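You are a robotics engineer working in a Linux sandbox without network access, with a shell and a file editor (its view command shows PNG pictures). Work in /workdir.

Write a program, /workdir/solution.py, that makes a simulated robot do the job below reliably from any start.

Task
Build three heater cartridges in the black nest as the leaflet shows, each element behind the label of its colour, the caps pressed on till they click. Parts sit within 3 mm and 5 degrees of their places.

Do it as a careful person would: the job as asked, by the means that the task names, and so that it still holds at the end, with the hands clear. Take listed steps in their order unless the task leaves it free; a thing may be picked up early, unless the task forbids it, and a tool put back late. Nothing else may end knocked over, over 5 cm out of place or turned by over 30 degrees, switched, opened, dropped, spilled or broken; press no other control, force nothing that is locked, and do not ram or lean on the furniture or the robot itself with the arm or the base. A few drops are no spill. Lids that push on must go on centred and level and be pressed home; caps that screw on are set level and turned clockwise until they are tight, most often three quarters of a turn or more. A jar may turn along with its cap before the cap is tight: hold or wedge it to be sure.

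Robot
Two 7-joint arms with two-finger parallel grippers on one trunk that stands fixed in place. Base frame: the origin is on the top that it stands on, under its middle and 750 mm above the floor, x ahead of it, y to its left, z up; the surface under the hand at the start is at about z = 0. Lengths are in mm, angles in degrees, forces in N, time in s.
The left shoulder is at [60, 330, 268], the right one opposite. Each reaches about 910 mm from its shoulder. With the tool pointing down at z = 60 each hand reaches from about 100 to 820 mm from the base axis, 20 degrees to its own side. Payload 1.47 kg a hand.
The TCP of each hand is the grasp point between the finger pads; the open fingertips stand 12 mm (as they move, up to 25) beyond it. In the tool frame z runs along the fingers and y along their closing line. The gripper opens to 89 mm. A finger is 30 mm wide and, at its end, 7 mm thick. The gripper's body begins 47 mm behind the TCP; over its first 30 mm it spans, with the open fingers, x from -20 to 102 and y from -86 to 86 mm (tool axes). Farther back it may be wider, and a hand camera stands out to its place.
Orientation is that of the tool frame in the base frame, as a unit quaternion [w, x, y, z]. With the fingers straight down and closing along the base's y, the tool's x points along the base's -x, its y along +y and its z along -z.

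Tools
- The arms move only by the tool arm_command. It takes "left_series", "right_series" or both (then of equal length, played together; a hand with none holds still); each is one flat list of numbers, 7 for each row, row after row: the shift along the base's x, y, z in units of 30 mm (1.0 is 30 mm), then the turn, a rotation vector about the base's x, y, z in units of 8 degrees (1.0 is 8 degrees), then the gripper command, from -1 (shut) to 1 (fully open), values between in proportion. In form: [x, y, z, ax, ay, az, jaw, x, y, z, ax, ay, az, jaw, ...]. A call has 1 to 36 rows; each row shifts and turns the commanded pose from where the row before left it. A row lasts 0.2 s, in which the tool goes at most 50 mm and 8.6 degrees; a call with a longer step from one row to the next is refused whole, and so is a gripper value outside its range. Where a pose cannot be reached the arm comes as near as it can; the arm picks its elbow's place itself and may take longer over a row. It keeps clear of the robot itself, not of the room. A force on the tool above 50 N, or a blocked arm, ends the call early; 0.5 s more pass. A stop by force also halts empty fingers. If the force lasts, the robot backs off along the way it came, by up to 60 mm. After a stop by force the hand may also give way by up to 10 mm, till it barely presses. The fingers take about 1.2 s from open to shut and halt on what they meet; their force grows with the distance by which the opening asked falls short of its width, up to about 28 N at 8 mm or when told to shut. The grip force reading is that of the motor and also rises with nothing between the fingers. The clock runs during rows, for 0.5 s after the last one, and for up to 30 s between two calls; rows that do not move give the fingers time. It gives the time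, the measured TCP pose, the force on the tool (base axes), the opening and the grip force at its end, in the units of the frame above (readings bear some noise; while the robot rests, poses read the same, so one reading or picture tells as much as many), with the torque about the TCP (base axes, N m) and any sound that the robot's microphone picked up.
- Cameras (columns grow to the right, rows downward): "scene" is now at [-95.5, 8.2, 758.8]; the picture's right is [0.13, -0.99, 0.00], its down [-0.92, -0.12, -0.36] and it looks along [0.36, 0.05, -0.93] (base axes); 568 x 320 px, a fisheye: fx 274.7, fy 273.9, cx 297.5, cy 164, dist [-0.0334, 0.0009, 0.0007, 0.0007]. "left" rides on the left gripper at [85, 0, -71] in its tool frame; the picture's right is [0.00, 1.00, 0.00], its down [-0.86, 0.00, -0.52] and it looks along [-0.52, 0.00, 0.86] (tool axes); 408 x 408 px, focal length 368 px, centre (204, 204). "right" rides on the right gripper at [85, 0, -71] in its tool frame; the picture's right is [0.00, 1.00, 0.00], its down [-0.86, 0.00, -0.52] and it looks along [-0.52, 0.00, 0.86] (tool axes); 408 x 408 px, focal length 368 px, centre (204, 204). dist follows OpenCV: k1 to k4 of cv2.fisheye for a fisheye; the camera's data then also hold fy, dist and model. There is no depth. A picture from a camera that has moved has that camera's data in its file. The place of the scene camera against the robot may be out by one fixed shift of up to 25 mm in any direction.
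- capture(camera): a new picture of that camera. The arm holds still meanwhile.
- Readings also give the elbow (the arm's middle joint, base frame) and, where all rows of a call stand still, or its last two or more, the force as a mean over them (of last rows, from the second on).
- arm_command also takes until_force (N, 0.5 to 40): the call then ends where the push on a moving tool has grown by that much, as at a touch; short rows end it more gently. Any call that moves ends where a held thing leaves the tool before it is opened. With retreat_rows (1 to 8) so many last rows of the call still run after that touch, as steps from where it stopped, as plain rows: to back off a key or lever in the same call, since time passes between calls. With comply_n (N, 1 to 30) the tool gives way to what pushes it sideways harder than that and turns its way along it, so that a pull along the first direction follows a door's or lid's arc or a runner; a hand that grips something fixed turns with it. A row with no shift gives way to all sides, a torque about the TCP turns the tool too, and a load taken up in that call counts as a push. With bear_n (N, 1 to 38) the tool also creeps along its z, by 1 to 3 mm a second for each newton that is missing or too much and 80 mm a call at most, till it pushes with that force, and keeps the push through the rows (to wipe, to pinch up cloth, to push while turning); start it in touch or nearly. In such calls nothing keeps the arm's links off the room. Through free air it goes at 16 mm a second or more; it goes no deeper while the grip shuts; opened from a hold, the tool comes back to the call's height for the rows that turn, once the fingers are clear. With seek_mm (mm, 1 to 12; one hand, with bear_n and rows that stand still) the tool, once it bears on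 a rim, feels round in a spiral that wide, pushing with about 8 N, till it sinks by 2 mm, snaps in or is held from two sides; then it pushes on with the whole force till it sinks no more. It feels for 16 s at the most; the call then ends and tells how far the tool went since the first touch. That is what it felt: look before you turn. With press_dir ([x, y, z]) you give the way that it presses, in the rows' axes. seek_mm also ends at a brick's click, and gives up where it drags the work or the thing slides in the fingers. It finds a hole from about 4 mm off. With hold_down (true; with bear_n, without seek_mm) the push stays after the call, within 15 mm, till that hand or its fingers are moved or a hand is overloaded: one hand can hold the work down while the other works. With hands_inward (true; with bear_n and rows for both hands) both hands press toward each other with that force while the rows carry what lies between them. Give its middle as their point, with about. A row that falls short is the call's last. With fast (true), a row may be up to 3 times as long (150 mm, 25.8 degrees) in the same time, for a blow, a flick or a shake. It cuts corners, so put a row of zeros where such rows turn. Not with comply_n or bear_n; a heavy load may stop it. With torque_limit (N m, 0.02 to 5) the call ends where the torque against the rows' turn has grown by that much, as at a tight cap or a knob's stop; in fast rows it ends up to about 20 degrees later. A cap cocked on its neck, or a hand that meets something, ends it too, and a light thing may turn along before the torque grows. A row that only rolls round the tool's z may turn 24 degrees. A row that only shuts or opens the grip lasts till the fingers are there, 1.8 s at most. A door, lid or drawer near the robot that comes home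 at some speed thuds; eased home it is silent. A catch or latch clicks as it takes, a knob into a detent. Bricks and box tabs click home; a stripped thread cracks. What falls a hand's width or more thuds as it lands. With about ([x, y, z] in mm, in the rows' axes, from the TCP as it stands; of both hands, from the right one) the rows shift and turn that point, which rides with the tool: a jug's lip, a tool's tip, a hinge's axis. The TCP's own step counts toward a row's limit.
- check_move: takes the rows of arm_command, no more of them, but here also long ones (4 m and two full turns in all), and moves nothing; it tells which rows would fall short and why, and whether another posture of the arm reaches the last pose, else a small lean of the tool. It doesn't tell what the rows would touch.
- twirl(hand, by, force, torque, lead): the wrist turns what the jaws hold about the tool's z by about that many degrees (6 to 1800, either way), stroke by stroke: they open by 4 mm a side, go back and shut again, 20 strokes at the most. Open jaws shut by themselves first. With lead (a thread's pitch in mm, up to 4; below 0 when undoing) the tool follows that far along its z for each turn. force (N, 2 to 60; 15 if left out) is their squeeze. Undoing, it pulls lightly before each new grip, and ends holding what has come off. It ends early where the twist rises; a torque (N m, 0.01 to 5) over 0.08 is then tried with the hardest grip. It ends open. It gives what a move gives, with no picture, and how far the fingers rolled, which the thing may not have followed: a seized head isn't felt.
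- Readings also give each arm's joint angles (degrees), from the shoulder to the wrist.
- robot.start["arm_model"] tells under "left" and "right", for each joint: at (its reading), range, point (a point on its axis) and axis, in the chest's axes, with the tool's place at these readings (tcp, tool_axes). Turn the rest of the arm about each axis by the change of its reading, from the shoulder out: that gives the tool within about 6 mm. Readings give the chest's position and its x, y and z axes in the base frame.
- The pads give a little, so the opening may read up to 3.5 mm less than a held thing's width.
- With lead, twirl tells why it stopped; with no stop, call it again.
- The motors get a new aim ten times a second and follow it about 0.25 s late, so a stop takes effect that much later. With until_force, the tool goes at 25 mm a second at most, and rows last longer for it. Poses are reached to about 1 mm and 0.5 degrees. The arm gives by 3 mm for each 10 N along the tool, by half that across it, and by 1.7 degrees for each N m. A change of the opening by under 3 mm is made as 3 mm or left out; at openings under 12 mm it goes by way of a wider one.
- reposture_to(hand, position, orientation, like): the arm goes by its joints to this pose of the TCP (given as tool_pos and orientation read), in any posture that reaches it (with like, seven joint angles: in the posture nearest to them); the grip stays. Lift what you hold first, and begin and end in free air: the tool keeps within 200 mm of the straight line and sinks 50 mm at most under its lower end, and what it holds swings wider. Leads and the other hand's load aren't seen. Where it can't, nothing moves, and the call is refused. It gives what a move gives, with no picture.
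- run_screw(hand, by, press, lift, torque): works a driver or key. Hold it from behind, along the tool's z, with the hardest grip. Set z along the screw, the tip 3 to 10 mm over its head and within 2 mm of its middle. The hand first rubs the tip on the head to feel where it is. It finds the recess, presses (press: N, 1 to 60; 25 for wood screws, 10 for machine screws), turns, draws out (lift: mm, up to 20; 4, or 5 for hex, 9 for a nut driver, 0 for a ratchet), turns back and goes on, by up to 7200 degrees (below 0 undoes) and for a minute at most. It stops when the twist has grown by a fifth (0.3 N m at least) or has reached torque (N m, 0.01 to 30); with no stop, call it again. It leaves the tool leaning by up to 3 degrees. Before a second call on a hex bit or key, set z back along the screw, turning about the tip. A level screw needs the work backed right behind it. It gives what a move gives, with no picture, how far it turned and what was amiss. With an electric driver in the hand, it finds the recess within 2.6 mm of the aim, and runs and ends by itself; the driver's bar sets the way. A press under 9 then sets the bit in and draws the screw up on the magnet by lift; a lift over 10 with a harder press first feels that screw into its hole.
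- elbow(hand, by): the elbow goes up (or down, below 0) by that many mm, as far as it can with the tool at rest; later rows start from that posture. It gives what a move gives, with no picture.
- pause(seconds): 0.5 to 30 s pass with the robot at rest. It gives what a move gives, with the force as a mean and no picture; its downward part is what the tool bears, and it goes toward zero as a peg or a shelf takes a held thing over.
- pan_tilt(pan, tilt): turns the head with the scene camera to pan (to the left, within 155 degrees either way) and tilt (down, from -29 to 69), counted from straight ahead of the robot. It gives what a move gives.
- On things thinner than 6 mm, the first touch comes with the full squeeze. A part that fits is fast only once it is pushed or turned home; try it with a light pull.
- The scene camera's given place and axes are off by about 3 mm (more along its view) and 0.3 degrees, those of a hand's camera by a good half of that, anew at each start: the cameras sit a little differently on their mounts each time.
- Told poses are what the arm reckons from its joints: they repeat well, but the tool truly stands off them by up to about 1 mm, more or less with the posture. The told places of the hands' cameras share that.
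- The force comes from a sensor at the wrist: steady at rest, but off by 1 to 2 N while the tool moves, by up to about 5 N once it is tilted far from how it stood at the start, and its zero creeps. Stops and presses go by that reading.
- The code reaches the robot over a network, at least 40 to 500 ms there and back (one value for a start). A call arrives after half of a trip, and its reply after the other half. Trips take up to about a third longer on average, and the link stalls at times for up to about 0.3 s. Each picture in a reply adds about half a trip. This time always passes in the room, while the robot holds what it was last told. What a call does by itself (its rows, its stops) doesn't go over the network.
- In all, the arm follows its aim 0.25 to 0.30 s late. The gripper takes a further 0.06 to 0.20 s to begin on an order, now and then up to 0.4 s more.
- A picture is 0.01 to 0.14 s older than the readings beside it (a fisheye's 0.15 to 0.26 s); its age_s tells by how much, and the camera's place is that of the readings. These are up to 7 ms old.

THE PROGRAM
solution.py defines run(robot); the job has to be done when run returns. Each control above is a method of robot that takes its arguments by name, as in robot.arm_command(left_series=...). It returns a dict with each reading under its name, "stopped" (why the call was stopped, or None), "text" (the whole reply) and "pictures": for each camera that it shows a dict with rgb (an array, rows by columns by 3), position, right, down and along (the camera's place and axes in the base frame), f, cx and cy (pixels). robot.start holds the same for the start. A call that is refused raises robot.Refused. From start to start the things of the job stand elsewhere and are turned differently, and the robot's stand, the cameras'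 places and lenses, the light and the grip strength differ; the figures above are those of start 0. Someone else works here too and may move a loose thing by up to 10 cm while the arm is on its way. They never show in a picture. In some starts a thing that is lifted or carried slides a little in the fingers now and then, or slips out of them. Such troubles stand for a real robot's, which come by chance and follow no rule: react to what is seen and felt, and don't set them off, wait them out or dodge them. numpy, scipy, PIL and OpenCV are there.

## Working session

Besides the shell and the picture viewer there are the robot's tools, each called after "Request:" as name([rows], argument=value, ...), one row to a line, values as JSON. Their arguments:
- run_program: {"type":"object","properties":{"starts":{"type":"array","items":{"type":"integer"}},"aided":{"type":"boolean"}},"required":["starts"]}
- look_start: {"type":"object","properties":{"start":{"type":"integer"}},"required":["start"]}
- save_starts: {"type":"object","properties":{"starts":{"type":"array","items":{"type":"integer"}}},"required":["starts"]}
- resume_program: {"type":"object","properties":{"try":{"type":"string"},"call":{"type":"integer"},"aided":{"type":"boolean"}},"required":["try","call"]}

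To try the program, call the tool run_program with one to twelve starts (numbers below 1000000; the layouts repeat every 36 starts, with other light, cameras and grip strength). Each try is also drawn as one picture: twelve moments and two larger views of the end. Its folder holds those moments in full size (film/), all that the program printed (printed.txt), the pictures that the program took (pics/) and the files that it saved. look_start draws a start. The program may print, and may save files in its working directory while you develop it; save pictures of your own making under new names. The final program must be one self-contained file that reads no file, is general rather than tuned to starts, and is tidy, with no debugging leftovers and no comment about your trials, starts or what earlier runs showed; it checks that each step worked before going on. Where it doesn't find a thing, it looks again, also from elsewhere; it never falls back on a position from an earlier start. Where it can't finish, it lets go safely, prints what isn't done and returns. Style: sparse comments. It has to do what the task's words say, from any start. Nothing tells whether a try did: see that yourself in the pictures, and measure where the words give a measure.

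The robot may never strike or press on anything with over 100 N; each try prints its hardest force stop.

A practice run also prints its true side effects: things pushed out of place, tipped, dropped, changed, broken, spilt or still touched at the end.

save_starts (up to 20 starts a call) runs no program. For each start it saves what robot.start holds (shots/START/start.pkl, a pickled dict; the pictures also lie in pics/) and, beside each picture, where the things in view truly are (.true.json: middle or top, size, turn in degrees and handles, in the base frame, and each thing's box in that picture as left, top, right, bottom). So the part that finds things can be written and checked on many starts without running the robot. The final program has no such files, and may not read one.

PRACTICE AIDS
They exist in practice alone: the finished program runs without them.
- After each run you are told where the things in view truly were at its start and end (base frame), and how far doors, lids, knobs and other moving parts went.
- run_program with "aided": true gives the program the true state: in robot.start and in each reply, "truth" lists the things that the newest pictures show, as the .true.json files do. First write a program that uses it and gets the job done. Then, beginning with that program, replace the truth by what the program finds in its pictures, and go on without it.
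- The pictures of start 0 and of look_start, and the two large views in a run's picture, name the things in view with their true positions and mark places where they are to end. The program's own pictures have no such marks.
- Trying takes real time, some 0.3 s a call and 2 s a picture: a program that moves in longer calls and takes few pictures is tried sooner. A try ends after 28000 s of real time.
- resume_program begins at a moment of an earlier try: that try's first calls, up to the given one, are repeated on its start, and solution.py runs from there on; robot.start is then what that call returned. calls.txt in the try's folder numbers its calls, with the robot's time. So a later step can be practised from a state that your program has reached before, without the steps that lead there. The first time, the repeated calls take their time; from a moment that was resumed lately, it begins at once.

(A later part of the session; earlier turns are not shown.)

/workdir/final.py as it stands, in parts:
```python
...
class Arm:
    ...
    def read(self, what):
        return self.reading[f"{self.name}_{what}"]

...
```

Request:
run_program(starts=[366,367,368,369,370,371,372,373,374,375,376,377])

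```text
start 366: the program ran to its end; ended at 601 s after 388 calls; force stops 0; side effects: none; picture: runs/031_start366/film.png
truly, at the start (base frame, mm): cartridge barrel middle [391.0, 103.0, 26.0], turned -71.0 degrees; red heater element middle [429.0, 353.0, 33.0], turned -56.0 degrees; wick tube middle [431.0, 8.0, 20.0], turned 106.0 degrees; silicone seal middle [197.0, 40.0, 4.0], turned -178.0 degrees; yellow heater element middle [270.0, 321.0, 33.0], turned -71.0 degrees; wick tube middle [150.0, -54.0, 20.0], turned 1.0 degrees; cartridge barrel middle [349.0, 255.0, 26.0], turned 146.0 degrees; blue heater element middle [214.0, 281.0, 33.0], turned -6.0 degrees; wick tube middle [449.0, -62.0, 20.0], turned -115.0 degrees; silicone seal middle [376.0, -10.0, 4.0], turned -93.0 degrees; end cap middle [117.0, -128.0, 8.0], turned -77.0 degrees; end cap middle [220.0, -188.0, 8.0], turned -110.0 degrees; end cap middle [350.0, -148.0, 8.0], turned 98.0 degrees; leaflet middle [619.0, -55.0, 133.0], turned -94.0 degrees; stock carton middle [647.0, -450.0, 50.0], turned -87.0 degrees
truly, at the end (base frame, mm): cartridge barrel middle [298.0, 70.0, 32.0], turned -86.0 degrees; red heater element middle [298.0, 132.0, 43.0], turned -99.0 degrees; wick tube middle [298.0, 70.0, 35.0], turned 87.0 degrees; silicone seal middle [298.0, 131.0, 59.0], turned -154.0 degrees; yellow heater element middle [298.0, 70.0, 43.0], turned -120.0 degrees; silicone seal middle [297.0, 70.0, 59.0], turned 147.0 degrees; cartridge barrel middle [297.0, 132.0, 32.0], turned 121.0 degrees; end cap middle [298.0, 70.0, 59.0], turned -92.0 degrees; end cap middle [297.0, 132.0, 59.0], turned -77.0 degrees; end cap middle [296.0, 8.0, 59.0],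 turned 121.0 degrees; stock carton middle [647.0, -450.0, 50.0], turned -87.0 degrees
All three cartridges are built.

start 367: the program ran to its end; ended at 673 s after 419 calls; force stops 0; side effects: none; picture: runs/031_start367/film.png
truly, at the start (base frame, mm): cartridge barrel middle [271.0, 193.0, 26.0], turned -155.0 degrees; red heater element middle [302.0, 252.0, 33.0], turned -89.0 degrees; wick tube middle [205.0, -24.0, 20.0], turned -7.0 degrees; silicone seal middle [390.0, 27.0, 4.0], turned -107.0 degrees; cartridge barrel middle [379.0, 182.0, 26.0], turned -74.0 degrees; yellow heater element middle [462.0, 312.0, 33.0], turned -37.0 degrees; wick tube middle [392.0, -156.0, 20.0], turned 48.0 degrees; silicone seal middle [48.0, -230.0, 4.0], turned -100.0 degrees; cartridge barrel middle [192.0, 68.0, 26.0], turned -66.0 degrees; blue heater element middle [84.0, 210.0, 33.0], turned -50.0 degrees; wick tube middle [248.0, -142.0, 20.0], turned -68.0 degrees; silicone seal middle [408.0, -62.0, 4.0], turned 150.0 degrees; end cap middle [264.0, -224.0, 8.0], turned -101.0 degrees; end cap middle [399.0, -229.0, 8.0], turned 39.0 degrees; end cap middle [298.0, -310.0, 8.0], turned -98.0 degrees; leaflet middle [556.0, 43.0, 133.0], turned -89.0 degrees
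truly, at the end (base frame, mm): cartridge barrel middle [298.0, 20.0, 32.0], turned -128.0 degrees; red heater element middle [297.0, 82.0, 43.0], turned -118.0 degrees; wick tube middle [298.0, 21.0, 35.0], turned -41.0 degrees; yellow heater element middle [298.0, 21.0, 43.0], turned -88.0 degrees; wick tube middle [297.0, 82.0, 35.0], turned 99.0 degrees; cartridge barrel middle [297.0, 82.0, 32.0], turned -49.0 degrees; silicone seal middle [297.0, 82.0, 59.0], turned -179.0 degrees; end cap middle [297.0, -42.0, 59.0], turned -77.0 degrees; end cap middle [297.0, 82.0, 59.0], turned 82.0 degrees; end cap middle [298.0, 20.0, 59.0], turned -45.0 degrees; stock carton middle [647.0, -500.0, 50.0], turned -87.0 degrees
The barrel has slid in the fingers and is taken afresh.
The wick has slipped out of the fingers.
All three cartridges are built.

start 368: the program ran to its end; ended at 722 s after 439 calls; force stops 0; side effects: none; picture: runs/031_start368/film.png
truly, at the start (base frame, mm): cartridge barrel middle [304.0, 214.0, 26.0], turned -86.0 degrees; red heater element middle [330.0, 261.0, 33.0], turned 78.0 degrees; wick tube middle [173.0, -344.0, 20.0], turned 84.0 degrees; silicone seal middle [411.0, -29.0, 4.0], turned 91.0 degrees; cartridge barrel middle [49.0, 190.0, 26.0], turned 94.0 degrees; yellow heater element middle [370.0, 333.0, 33.0], turned -81.0 degrees; wick tube middle [433.0, -260.0, 20.0], turned -123.0 degrees; silicone seal middle [448.0, -364.0, 4.0], turned 28.0 degrees; cartridge barrel middle [180.0, -1.0, 26.0], turned 33.0 degrees; blue heater element middle [258.0, 321.0, 33.0], turned 107.0 degrees; wick tube middle [448.0, -101.0, 20.0], turned -25.0 degrees; end cap middle [104.0, -225.0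, 8.0], turned -98.0 degrees; end cap middle [319.0, -165.0, 8.0], turned -60.0 degrees; end cap middle [263.0, -310.0, 8.0], turned -103.0 degrees; leaflet middle [626.0, 61.0, 133.0], turned -90.0 degrees
truly, at the end (base frame, mm): wick tube middle [297.0, 21.0, 35.0], turned -8.0 degrees; end cap middle [297.0, 82.0, 59.0], turned -106.0 degrees; end cap middle [297.0, -42.0, 59.0], turned -43.0 degrees; end cap middle [297.0, 20.0, 59.0], turned -53.0 degrees; stock carton middle [647.0, -500.0, 50.0], turned -87.0 degrees
The wick has slipped out of the fingers.
All three cartridges are built.

start 369: the program ran to its end; ended at 579 s after 375 calls; force stops 0; side effects: none; picture: runs/031_start369/film.png
truly, at the start (base frame, mm): cartridge barrel middle [396.0, 459.0, 26.0], turned -126.0 degrees; wick tube middle [368.0, 149.0, 20.0], turned 34.0 degrees; silicone seal middle [399.0, 10.0, 4.0], turned -180.0 degrees; cartridge barrel middle [421.0, 96.0, 26.0], turned 11.0 degrees; yellow heater element middle [445.0, 304.0, 33.0], turned 179.0 degrees; wick tube middle [286.0, -43.0, 20.0], turned 4.0 degrees; silicone seal middle [137.0, 58.0, 4.0], turned -27.0 degrees; cartridge barrel middle [163.0, 184.0, 26.0], turned 83.0 degrees; blue heater element middle [234.0, 286.0, 33.0], turned -176.0 degrees; wick tube middle [186.0, -18.0, 20.0], turned -162.0 degrees; silicone seal middle [240.0, -40.0, 4.0], turned 46.0 degrees; end cap middle [200.0, -128.0, 8.0], turned -125.0 degrees; end cap middle [268.0, -250.0, 8.0], turned 99.0 degrees; end cap middle [453.0, -204.0, 8.0], turned -118.0 degrees; leaflet middle [611.0, 238.0, 133.0], turned -86.0 degrees
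truly, at the end (base frame, mm): cartridge barrel middle [298.0, 182.0, 32.0], turned -165.0 degrees; red heater element middle [298.0, 183.0, 43.0], turned -157.0 degrees; cartridge barrel middle [297.0, 120.0, 32.0], turned 3.0 degrees; yellow heater element middle [297.0, 121.0, 43.0], turned 142.0 degrees; silicone seal middle [298.0, 182.0, 59.0], turned 28.0 degrees; wick tube middle [297.0, 183.0, 35.0], turned -136.0 degrees; silicone seal middle [297.0, 121.0, 59.0], turned 54.0 degrees; end cap middle [298.0, 182.0, 59.0], turned -99.0 degrees; end cap middle [297.0, 58.0, 59.0], turned 137.0 degrees; end cap middle [297.0, 120.0, 59.0], turned -73.0 degrees; stock carton middle [647.0, -400.0, 50.0], turned -87.0 degrees; leaflet middle [611.0, 238.0, 133.0], turned -86.0 degrees
All three cartridges are built.

start 370: the program ran to its end; ended at 728 s after 417 calls; force stops 0; side effects: none; picture: runs/031_start370/film.png
truly, at the start (base frame, mm): cartridge barrel middle [277.0, 240.0, 26.0], turned 27.0 degrees; red heater element middle [349.0, 183.0, 33.0], turned -65.0 degrees; wick tube middle [434.0, 27.0, 20.0], turned 78.0 degrees; silicone seal middle [261.0, -170.0, 4.0], turned -113.0 degrees; cartridge barrel middle [430.0, 247.0, 26.0], turned 12.0 degrees; yellow heater element middle [350.0, 352.0, 33.0], turned -10.0 degrees; wick tube middle [66.0, -83.0, 20.0], turned -30.0 degrees; silicone seal middle [408.0, 122.0, 4.0], turned -88.0 degrees; cartridge barrel middle [331.0, -139.0, 26.0], turned -85.0 degrees; blue heater element middle [218.0, 316.0, 33.0], turned -99.0 degrees; wick tube middle [401.0, 173.0, 20.0], turned 40.0 degrees; silicone seal middle [462.0, -284.0, 4.0], turned 101.0 degrees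; end cap middle [95.0, -177.0, 8.0], turned -103.0 degrees; end cap middle [226.0, -234.0, 8.0], turned -67.0 degrees; end cap middle [342.0, -313.0, 8.0], turned -126.0 degrees; leaflet middle [598.0, 5.0, 133.0], turned -86.0 degrees
truly, at the end (base frame, mm): cartridge barrel middle [297.0, 82.0, 32.0], turned 2.0 degrees; red heater element middle [297.0, 82.0, 43.0], turned -85.0 degrees; cartridge barrel middle [297.0, 20.0, 32.0], turned -28.0 degrees; yellow heater element middle [297.0, 21.0, 43.0], turned -67.0 degrees; silicone seal middle [297.0, 82.0, 59.0], turned -105.0 degrees; wick tube middle [297.0, 82.0, 35.0], turned 6.0 degrees; silicone seal middle [297.0, 21.0, 59.0], turned 157.0 degrees; end cap middle [297.0, 82.0, 59.0], turned -121.0 degrees; end cap middle [297.0, 20.0, 59.0], turned -42.0 degrees; end cap middle [297.0, -42.0, 59.0], turned -79.0 degrees; stock carton middle [647.0, -500.0, 50.0], turned -87.0 degrees
All three cartridges are built.

start 371: the program ran to its end; ended at 818 s after 445 calls; force stops 0; side effects: none; picture: runs/031_start371/film.png
truly, at the start (base frame, mm): cartridge barrel middle [374.0, 253.0, 26.0], turned 130.0 degrees; red heater element middle [157.0, 180.0, 33.0], turned -74.0 degrees; wick tube middle [259.0, -283.0, 20.0], turned 163.0 degrees; cartridge barrel middle [292.0, 110.0, 26.0], turned -23.0 degrees; yellow heater element middle [350.0, 113.0, 33.0], turned 120.0 degrees; wick tube middle [303.0, -154.0, 20.0], turned -7.0 degrees; silicone seal middle [-73.0, -289.0, 4.0], turned -126.0 degrees; cartridge barrel middle [316.0, -46.0, 26.0], turned -48.0 degrees; blue heater element middle [227.0, 165.0, 33.0], turned 176.0 degrees; wick tube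 middle [366.0, -173.0, 20.0], turned 25.0 degrees; silicone seal middle [152.0, -197.0, 4.0], turned -155.0 degrees; end cap middle [58.0, -223.0, 8.0], turned -97.0 degrees; end cap middle [312.0, -246.0, 8.0], turned -99.0 degrees; end cap middle [190.0, -404.0, 8.0], turned -122.0 degrees; leaflet middle [522.0, -110.0, 133.0], turned -92.0 degrees; stock carton middle [547.0, -550.0, 50.0], turned -87.0 degrees
truly, at the end (base frame, mm): cartridge barrel middle [197.0, 32.0, 32.0], turned 88.0 degrees; red heater element middle [197.0, 33.0, 43.0], turned -62.0 degrees; cartridge barrel middle [197.0, -29.0, 32.0], turned -50.0 degrees; yellow heater element middle [197.0, -29.0, 43.0], turned 89.0 degrees; cartridge barrel middle [197.0, -92.0, 32.0], turned -63.0 degrees; blue heater element middle [198.0, -92.0, 43.0], turned 150.0 degrees; end cap middle [197.0, 32.0, 59.0], turned -119.0 degrees; end cap middle [197.0, -92.0, 59.0], turned -58.0 degrees; end cap middle [197.0, -29.0, 59.0], turned -28.0 degrees; stock carton middle [547.0, -550.0, 50.0], turned -87.0 degrees; leaflet middle [522.0, -110.0, 133.0], turned -92.0 degrees
The cap has slid in the fingers and is taken afresh.
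All three cartridges are built.

start 372: the program ran to its end; ended at 652 s after 396 calls; force stops 0; side effects: none; picture: runs/031_start372/film.png
truly, at the start (base frame, mm): cartridge barrel middle [204.0, 269.0, 26.0], turned 146.0 degrees; red heater element middle [377.0, 257.0, 33.0], turned 39.0 degrees; wick tube middle [395.0, -3.0, 20.0], turned 150.0 degrees; silicone seal middle [67.0, -149.0, 4.0], turned 54.0 degrees; cartridge barrel middle [385.0, 190.0, 26.0], turned -7.0 degrees; yellow heater element middle [395.0, 425.0, 33.0], turned -120.0 degrees; wick tube middle [443.0, -184.0, 20.0], turned -148.0 degrees; silicone seal middle [235.0, -291.0, 4.0], turned 18.0 degrees; cartridge barrel middle [444.0, 105.0, 26.0], turned -72.0 degrees; blue heater element middle [193.0, 376.0, 33.0], turned 129.0 degrees; wick tube middle [181.0, 132.0, 20.0], turned 24.0 degrees; end cap middle [232.0, -162.0, 8.0], turned -91.0 degrees; end cap middle [187.0, -70.0, 8.0], turned -38.0 degrees; end cap middle [369.0, -190.0, 8.0], turned -68.0 degrees; leaflet middle [621.0, 21.0, 133.0], turned -88.0 degrees
truly, at the end (base frame, mm): red heater element middle [298.0, 182.0, 43.0], turned 20.0 degrees; silicone seal middle [298.0, 182.0, 59.0], turned 60.0 degrees; cartridge barrel middle [298.0, 182.0, 32.0], turned -16.0 degrees; yellow heater element middle [297.0, 120.0, 43.0], turned -173.0 degrees; wick tube middle [298.0, 182.0, 35.0], turned 49.0 degrees; end cap middle [298.0, 182.0, 59.0], turned -67.0 degrees; end cap middle [297.0, 58.0, 59.0], turned -43.0 degrees; end cap middle [297.0, 120.0, 59.0], turned -32.0 degrees; stock carton middle [647.0, -400.0, 50.0], turned -87.0 degrees
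All three cartridges are built.

start 373: the program ran to its end; ended at 755 s after 401 calls; force stops 0; side effects: none; picture: runs/031_start373/film.png
truly, at the start (base frame, mm): cartridge barrel middle [348.0, 151.0, 26.0], turned -42.0 degrees; red heater element middle [312.0, 338.0, 33.0], turned -75.0 degrees; wick tube middle [96.0, 31.0, 20.0], turned -117.0 degrees; cartridge barrel middle [184.0, 77.0, 26.0], turned 121.0 degrees; yellow heater element middle [322.0, 282.0, 33.0], turned -93.0 degrees; wick tube middle [404.0, 31.0, 20.0], turned 13.0 degrees; cartridge barrel middle [117.0, 211.0, 26.0], turned 129.0 degrees; blue heater element middle [183.0, 217.0, 33.0], turned 71.0 degrees; wick tube middle [375.0, -367.0, 20.0], turned 46.0 degrees; silicone seal middle [404.0, -71.0, 4.0], turned 65.0 degrees; end cap middle [149.0, -220.0, 8.0], turned -111.0 degrees; end cap middle [269.0, -352.0, 8.0], turned -59.0 degrees; end cap middle [493.0, -252.0, 8.0], turned 168.0 degrees; leaflet middle [597.0, 42.0, 133.0], turned -89.0 degrees; stock carton middle [647.0, -500.0, 50.0], turned -87.0 degrees
truly, at the end (base frame, mm): cartridge barrel middle [297.0, 20.0, 32.0], turned -64.0 degrees; red heater element middle [298.0, 83.0, 43.0], turned -118.0 degrees; wick tube middle [297.0, 82.0, 35.0], turned -89.0 degrees; silicone seal middle [298.0, 83.0, 59.0], turned 79.0 degrees; cartridge barrel middle [297.0, 82.0, 32.0], turned 146.0 degrees; wick tube middle [297.0, 21.0, 35.0], turned 17.0 degrees; cartridge barrel middle [297.0, -42.0, 32.0], turned -179.0 degrees; blue heater element middle [297.0, -41.0, 43.0], turned 54.0 degrees; silicone seal middle [297.0, 21.0, 59.0], turned 81.0 degrees; end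 cap middle [297.0, 82.0, 59.0], turned -102.0 degrees; end cap middle [297.0, 20.0, 59.0], turned -13.0 degrees; end cap middle [297.0, -42.0, 59.0], turned -164.0 degrees; stock carton middle [647.0, -500.0, 50.0], turned -87.0 degrees
All three cartridges are built.

start 374: the program ran to its end; ended at 690 s after 451 calls; force stops 0; side effects: none; picture: runs/031_start374/film.png
truly, at the start (base frame, mm): cartridge barrel middle [95.0, 224.0, 26.0], turned 122.0 degrees; red heater element middle [210.0, 248.0, 33.0], turned -92.0 degrees; wick tube middle [332.0, -119.0, 20.0], turned 168.0 degrees; silicone seal middle [118.0, -173.0, 4.0], turned -166.0 degrees; cartridge barrel middle [234.0, -66.0, 26.0], turned -47.0 degrees; yellow heater element middle [270.0, 257.0, 33.0], turned 177.0 degrees; wick tube middle [150.0, 31.0, 20.0], turned 147.0 degrees; silicone seal middle [391.0, 3.0, 4.0], turned 79.0 degrees; cartridge barrel middle [585.0, 247.0, 26.0], turned -125.0 degrees; blue heater element middle [171.0, 158.0, 33.0], turned -83.0 degrees; wick tube middle [191.0, -412.0, 20.0], turned 60.0 degrees; silicone seal middle [419.0, -309.0, 4.0], turned 47.0 degrees; end cap middle [170.0, -247.0, 8.0], turned -62.0 degrees; end cap middle [315.0, -328.0, 8.0], turned -30.0 degrees; end cap middle [253.0, -179.0, 8.0], turned -81.0 degrees; leaflet middle [614.0, -11.0, 133.0], turned -92.0 degrees
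truly, at the end (base frame, mm): red heater element middle [298.0, 83.0, 43.0], turned -110.0 degrees; cartridge barrel middle [297.0, 82.0, 32.0], turned -27.0 degrees; yellow heater element middle [297.0, 20.0, 43.0], turned 147.0 degrees; wick tube middle [298.0, 82.0, 35.0], turned 162.0 degrees; cartridge barrel middle [297.0, 21.0, 32.0], turned 99.0 degrees; end cap middle [297.0, 82.0, 59.0], turned -40.0 degrees; end cap middle [297.0, 21.0, 59.0], turned 26.0 degrees; end cap middle [297.0, -42.0, 59.0], turned -70.0 degrees; stock carton middle [647.0, -500.0, 50.0], turned -87.0 degrees
The barrel is not where it was seen.
The barrel is not where it was seen.
The barrel has slid in the fingers and is taken afresh.
All three cartridges are built.

start 375: the program ran to its end; ended at 573 s after 382 calls; force stops 0; side effects: none; picture: runs/031_start375/film.png
truly, at the start (base frame, mm): cartridge barrel middle [449.0, 411.0, 26.0], turned -119.0 degrees; red heater element middle [443.0, 335.0, 33.0], turned -54.0 degrees; wick tube middle [202.0, 103.0, 20.0], turned -71.0 degrees; silicone seal middle [311.0, -132.0, 4.0], turned -23.0 degrees; yellow heater element middle [395.0, 316.0, 33.0], turned -78.0 degrees; wick tube middle [365.0, -53.0, 20.0], turned 37.0 degrees; silicone seal middle [368.0, 75.0, 4.0], turned 15.0 degrees; cartridge barrel middle [428.0, 214.0, 26.0], turned 91.0 degrees; blue heater element middle [192.0, 312.0, 33.0], turned -169.0 degrees; wick tube middle [278.0, 239.0, 20.0], turned 55.0 degrees; silicone seal middle [247.0, -146.0, 4.0], turned -38.0 degrees; end cap middle [162.0, -235.0, 8.0], turned -54.0 degrees; end cap middle [311.0, -290.0, 8.0], turned -113.0 degrees; end cap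 middle [333.0, -200.0, 8.0], turned 151.0 degrees; leaflet middle [623.0, 132.0, 133.0], turned -88.0 degrees
truly, at the end (base frame, mm): cartridge barrel middle [297.0, 70.0, 32.0], turned -180.0 degrees; wick tube middle [298.0, 70.0, 35.0], turned -68.0 degrees; cartridge barrel middle [297.0, 8.0, 32.0], turned 169.0 degrees; wick tube middle [298.0, 8.0, 35.0], turned 20.0 degrees; silicone seal middle [296.0, 133.0, 59.0], turned 41.0 degrees; cartridge barrel middle [297.0, 132.0, 32.0], turned 70.0 degrees; blue heater element middle [298.0, 8.0, 43.0], turned 145.0 degrees; wick tube middle [296.0, 132.0, 35.0], turned 22.0 degrees; end cap middle [297.0, 132.0, 59.0], turned -35.0 degrees; end cap middle [297.0, 8.0, 59.0], turned -68.0 degrees; end cap middle [297.0, 70.0, 59.0], turned -175.0 degrees; stock carton middle [647.0, -450.0, 50.0], turned -87.0 degrees
All three cartridges are built.

start 376: the program ran to its end; ended at 635 s after 413 calls; force stops 0; side effects: none; picture: runs/031_start376/film.png
truly, at the start (base frame, mm): cartridge barrel middle [275.0, 305.0, 26.0], turned 21.0 degrees; wick tube middle [393.0, 11.0, 20.0], turned -114.0 degrees; silicone seal middle [148.0, 182.0, 4.0], turned 10.0 degrees; yellow heater element middle [415.0, 387.0, 33.0], turned -104.0 degrees; wick tube middle [597.0, -215.0, 20.0], turned -47.0 degrees; silicone seal middle [72.0, 37.0, 4.0], turned 151.0 degrees; cartridge barrel middle [431.0, 144.0, 26.0], turned -103.0 degrees; blue heater element middle [159.0, 270.0, 33.0], turned -174.0 degrees; wick tube middle [206.0, 80.0, 20.0], turned -73.0 degrees; silicone seal middle [67.0, -188.0, 4.0], turned 24.0 degrees; end cap middle [151.0, -103.0, 8.0],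 turned -119.0 degrees; end cap middle [402.0, -135.0, 8.0], turned -63.0 degrees; end cap middle [322.0, -135.0, 8.0], turned -110.0 degrees; leaflet middle [624.0, 110.0, 133.0], turned -88.0 degrees
truly, at the end (base frame, mm): cartridge barrel middle [297.0, 182.0, 32.0], turned -3.0 degrees; red heater element middle [297.0, 182.0, 43.0], turned -122.0 degrees; wick tube middle [297.0, 120.0, 35.0], turned -115.0 degrees; silicone seal middle [298.0, 182.0, 59.0], turned 22.0 degrees; cartridge barrel middle [297.0, 120.0, 32.0], turned 97.0 degrees; yellow heater element middle [297.0, 121.0, 43.0], turned -148.0 degrees; wick tube middle [297.0, 182.0, 35.0], turned -35.0 degrees; end cap middle [297.0, 182.0, 59.0], turned -125.0 degrees; end cap middle [297.0, 120.0, 59.0], turned -31.0 degrees; end cap middle [297.0, 58.0, 59.0], turned -87.0 degrees; stock carton middle [647.0, -400.0, 50.0], turned -87.0 degrees
All three cartridges are built.

start 377: the program ran to its end; ended at 756 s after 428 calls; force stops 0; side effects: none; picture: runs/031_start377/film.png
truly, at the start (base frame, mm): cartridge barrel middle [286.0, 154.0, 26.0], turned -180.0 degrees; red heater element middle [407.0, 191.0, 33.0], turned -108.0 degrees; wick tube middle [261.0, -232.0, 20.0], turned -2.0 degrees; silicone seal middle [201.0, -293.0, 4.0], turned -72.0 degrees; cartridge barrel middle [172.0, 145.0, 26.0], turned -96.0 degrees; yellow heater element middle [328.0, 254.0, 33.0], turned -67.0 degrees; wick tube middle [148.0, -191.0, 20.0], turned -9.0 degrees; cartridge barrel middle [117.0, 201.0, 26.0], turned 21.0 degrees; blue heater element middle [205.0, 269.0, 33.0], turned -148.0 degrees; wick tube middle [94.0, -174.0, 20.0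], turned 23.0 degrees; silicone seal middle [163.0, 15.0, 4.0], turned -32.0 degrees; end cap middle [246.0, -359.0, 8.0], turned -94.0 degrees; end cap middle [314.0, -280.0, 8.0], turned -70.0 degrees; end cap middle [312.0, -364.0, 8.0], turned -91.0 degrees; leaflet middle [550.0, -100.0, 133.0], turned -107.0 degrees
truly, at the end (base frame, mm): cartridge barrel middle [297.0, 32.0, 32.0], turned 168.0 degrees; red heater element middle [297.0, 33.0, 43.0], turned -137.0 degrees; cartridge barrel middle [297.0, -30.0, 32.0], turned -93.0 degrees; yellow heater element middle [297.0, -29.0, 43.0], turned -102.0 degrees; wick tube middle [297.0, -29.0, 35.0], turned 49.0 degrees; silicone seal middle [297.0, 32.0, 59.0], turned 163.0 degrees; wick tube middle [298.0, 33.0, 35.0], turned 11.0 degrees; end cap middle [297.0, 32.0, 59.0], turned -22.0 degrees; end cap middle [297.0, -30.0, 59.0], turned 1.0 degrees; end cap middle [297.0, -92.0, 59.0], turned -39.0 degrees; leaflet middle [550.0, -100.0, 133.0], turned -107.0 degrees; stock carton middle [647.0, -550.0, 50.0], turned -87.0 degrees
All three cartridges are built.
```

```bash
cd /workdir && md5sum solution.py final.py && wc -l solution.py && python3 -c "import ast;ast.parse(open('solution.py').read());print('ok')" && grep -n "open(\|pickle\|truth\|imwrite\|\.save(" solution.py | head; ls runs | tail -40 | tr '\n' ' '; ls runs/031_start368
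```

```text
7baae7ce5fab3f608f395e485f729c6f  solution.py
7baae7ce5fab3f608f395e485f729c6f  final.py
1853 solution.py
ok
028_start338 028_start339 028_start340 028_start341 029_start342 029_start343 029_start344 029_start345 029_start346 029_start347 029_start348 029_start349 029_start350 029_start351 029_start352 029_start353 030_start354 030_start355 030_start356 030_start357 030_start358 030_start359 030_start360 030_start361 030_start362 030_start363 030_start364 030_start365 031_start366 031_start367 031_start368 031_start369 031_start370 031_start371 031_start372 031_start373 031_start374 031_start375 031_start376 031_start377 calls.txt
film
film.png
pics
printed.txt
solution.py
```

View /workdir/runs/031_start368/film.png

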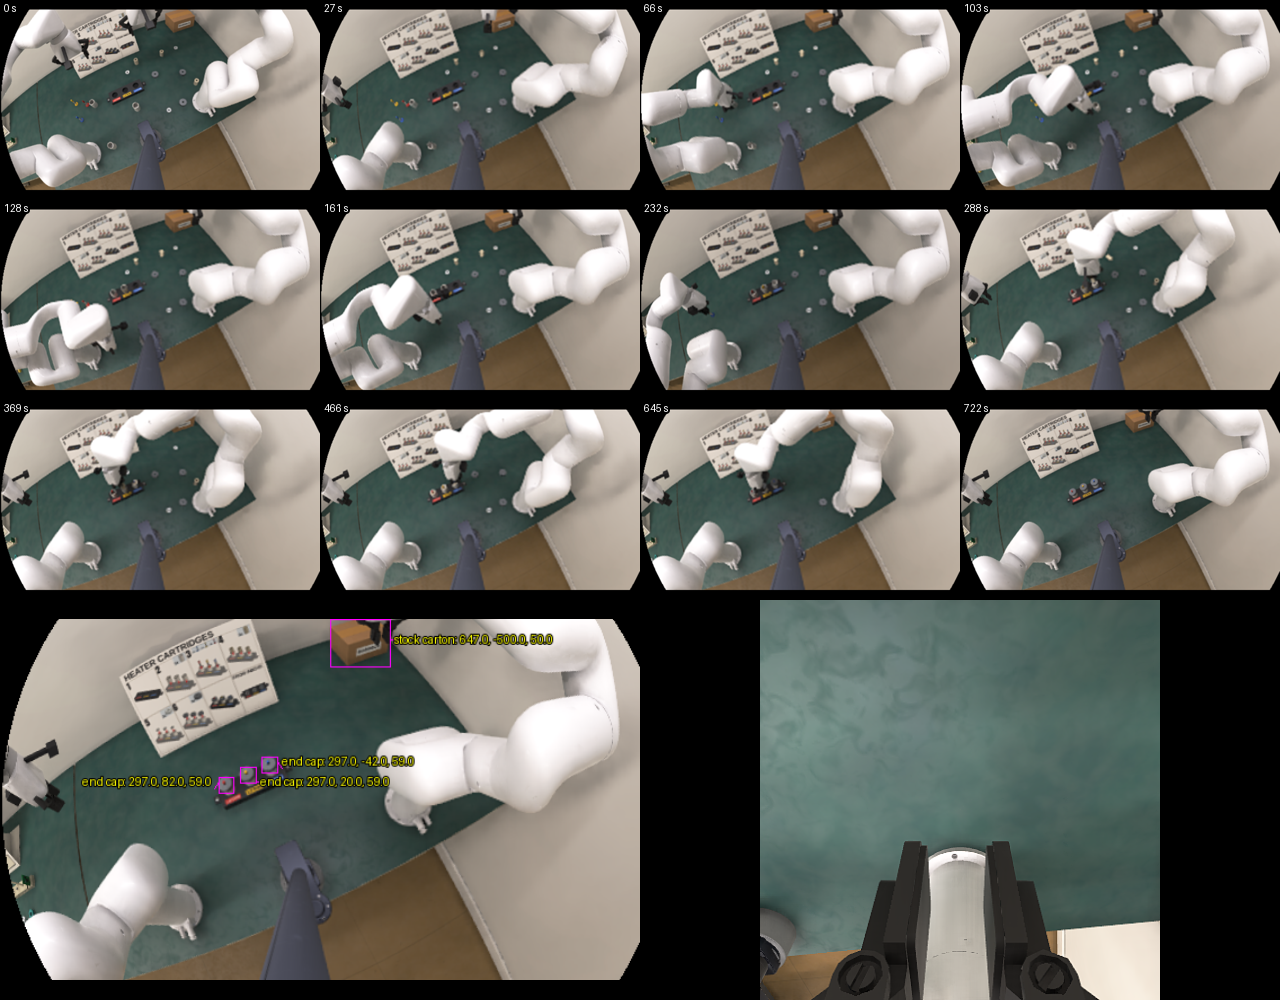

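```bash
cd /workdir && for d in runs/029_* runs/030_* runs/031_*; do m=$(md5sum < $d/solution.py | cut -c1-8); echo "$d [$m]: $(tr '\n' '|' < $d/printed.txt | cut -c1-330)"; done
```

```text
runs/029_start342 [7baae7ce]: All three cartridges are built.|
runs/029_start343 [7baae7ce]: The barrel has slid in the fingers and is taken afresh.|All three cartridges are built.|
runs/029_start344 [7baae7ce]: All three cartridges are built.|
runs/029_start345 [7baae7ce]: All three cartridges are built.|
runs/029_start346 [7baae7ce]: All three cartridges are built.|
runs/029_start347 [7baae7ce]: All three cartridges are built.|
runs/029_start348 [7baae7ce]: The cap has slid in the fingers and is taken afresh.|All three cartridges are built.|
runs/029_start349 [7baae7ce]: All three cartridges are built.|
runs/029_start350 [7baae7ce]: All three cartridges are built.|
runs/029_start351 [7baae7ce]: All three cartridges are built.|
runs/029_start352 [7baae7ce]: All three cartridges are built.|
runs/029_start353 [7baae7ce]: All three cartridges are built.|
runs/030_start354 [7baae7ce]: The barrel is not where it was seen.|All three cartridges are built.|
runs/030_start355 [7baae7ce]: All three cartridges are built.|
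runs/030_start356 [7baae7ce]: The seal has slipped out of the fingers.|The cap has slid in the fingers and is taken afresh.|All three cartridges are built.|
runs/030_start357 [7baae7ce]: The seal has slipped out of the fingers.|All three cartridges are built.|
runs/030_start358 [7baae7ce]: All three cartridges are built.|
runs/030_start359 [7baae7ce]: All three cartridges are built.|
runs/030_start360 [7baae7ce]: All three cartridges are built.|
runs/030_start361 [7baae7ce]: All three cartridges are built.|
runs/030_start362 [7baae7ce]: The cap has slipped out of the fingers.|All three cartridges are built.|
runs/030_start363 [7baae7ce]: All three cartridges are built.|
runs/030_start364 [7baae7ce]: All three cartridges are built.|
runs/030_start365 [7baae7ce]: All three cartridges are built.|
runs/031_start366 [7baae7ce]: All three cartridges are built.|
runs/031_start367 [7baae7ce]: The barrel has slid in the fingers and is taken afresh.|The wick has slipped out of the fingers.|All three cartridges are built.|
runs/031_start368 [7baae7ce]: The wick has slipped out of the fingers.|All three cartridges are built.|
runs/031_start369 [7baae7ce]: All three cartridges are built.|
runs/031_start370 [7baae7ce]: All three cartridges are built.|
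runs/031_start371 [7baae7ce]: The cap has slid in the fingers and is taken afresh.|All three cartridges are built.|
runs/031_start372 [7baae7ce]: All three cartridges are built.|
runs/031_start373 [7baae7ce]: All three cartridges are built.|
runs/031_start374 [7baae7ce]: The barrel is not where it was seen.|The barrel is not where it was seen.|The barrel has slid in the fingers and is taken afresh.|All three cartridges are built.|
runs/031_start375 [7baae7ce]: All three cartridges are built.|
runs/031_start376 [7baae7ce]: All three cartridges are built.|
runs/031_start377 [7baae7ce]: All three cartridges are built.|
```

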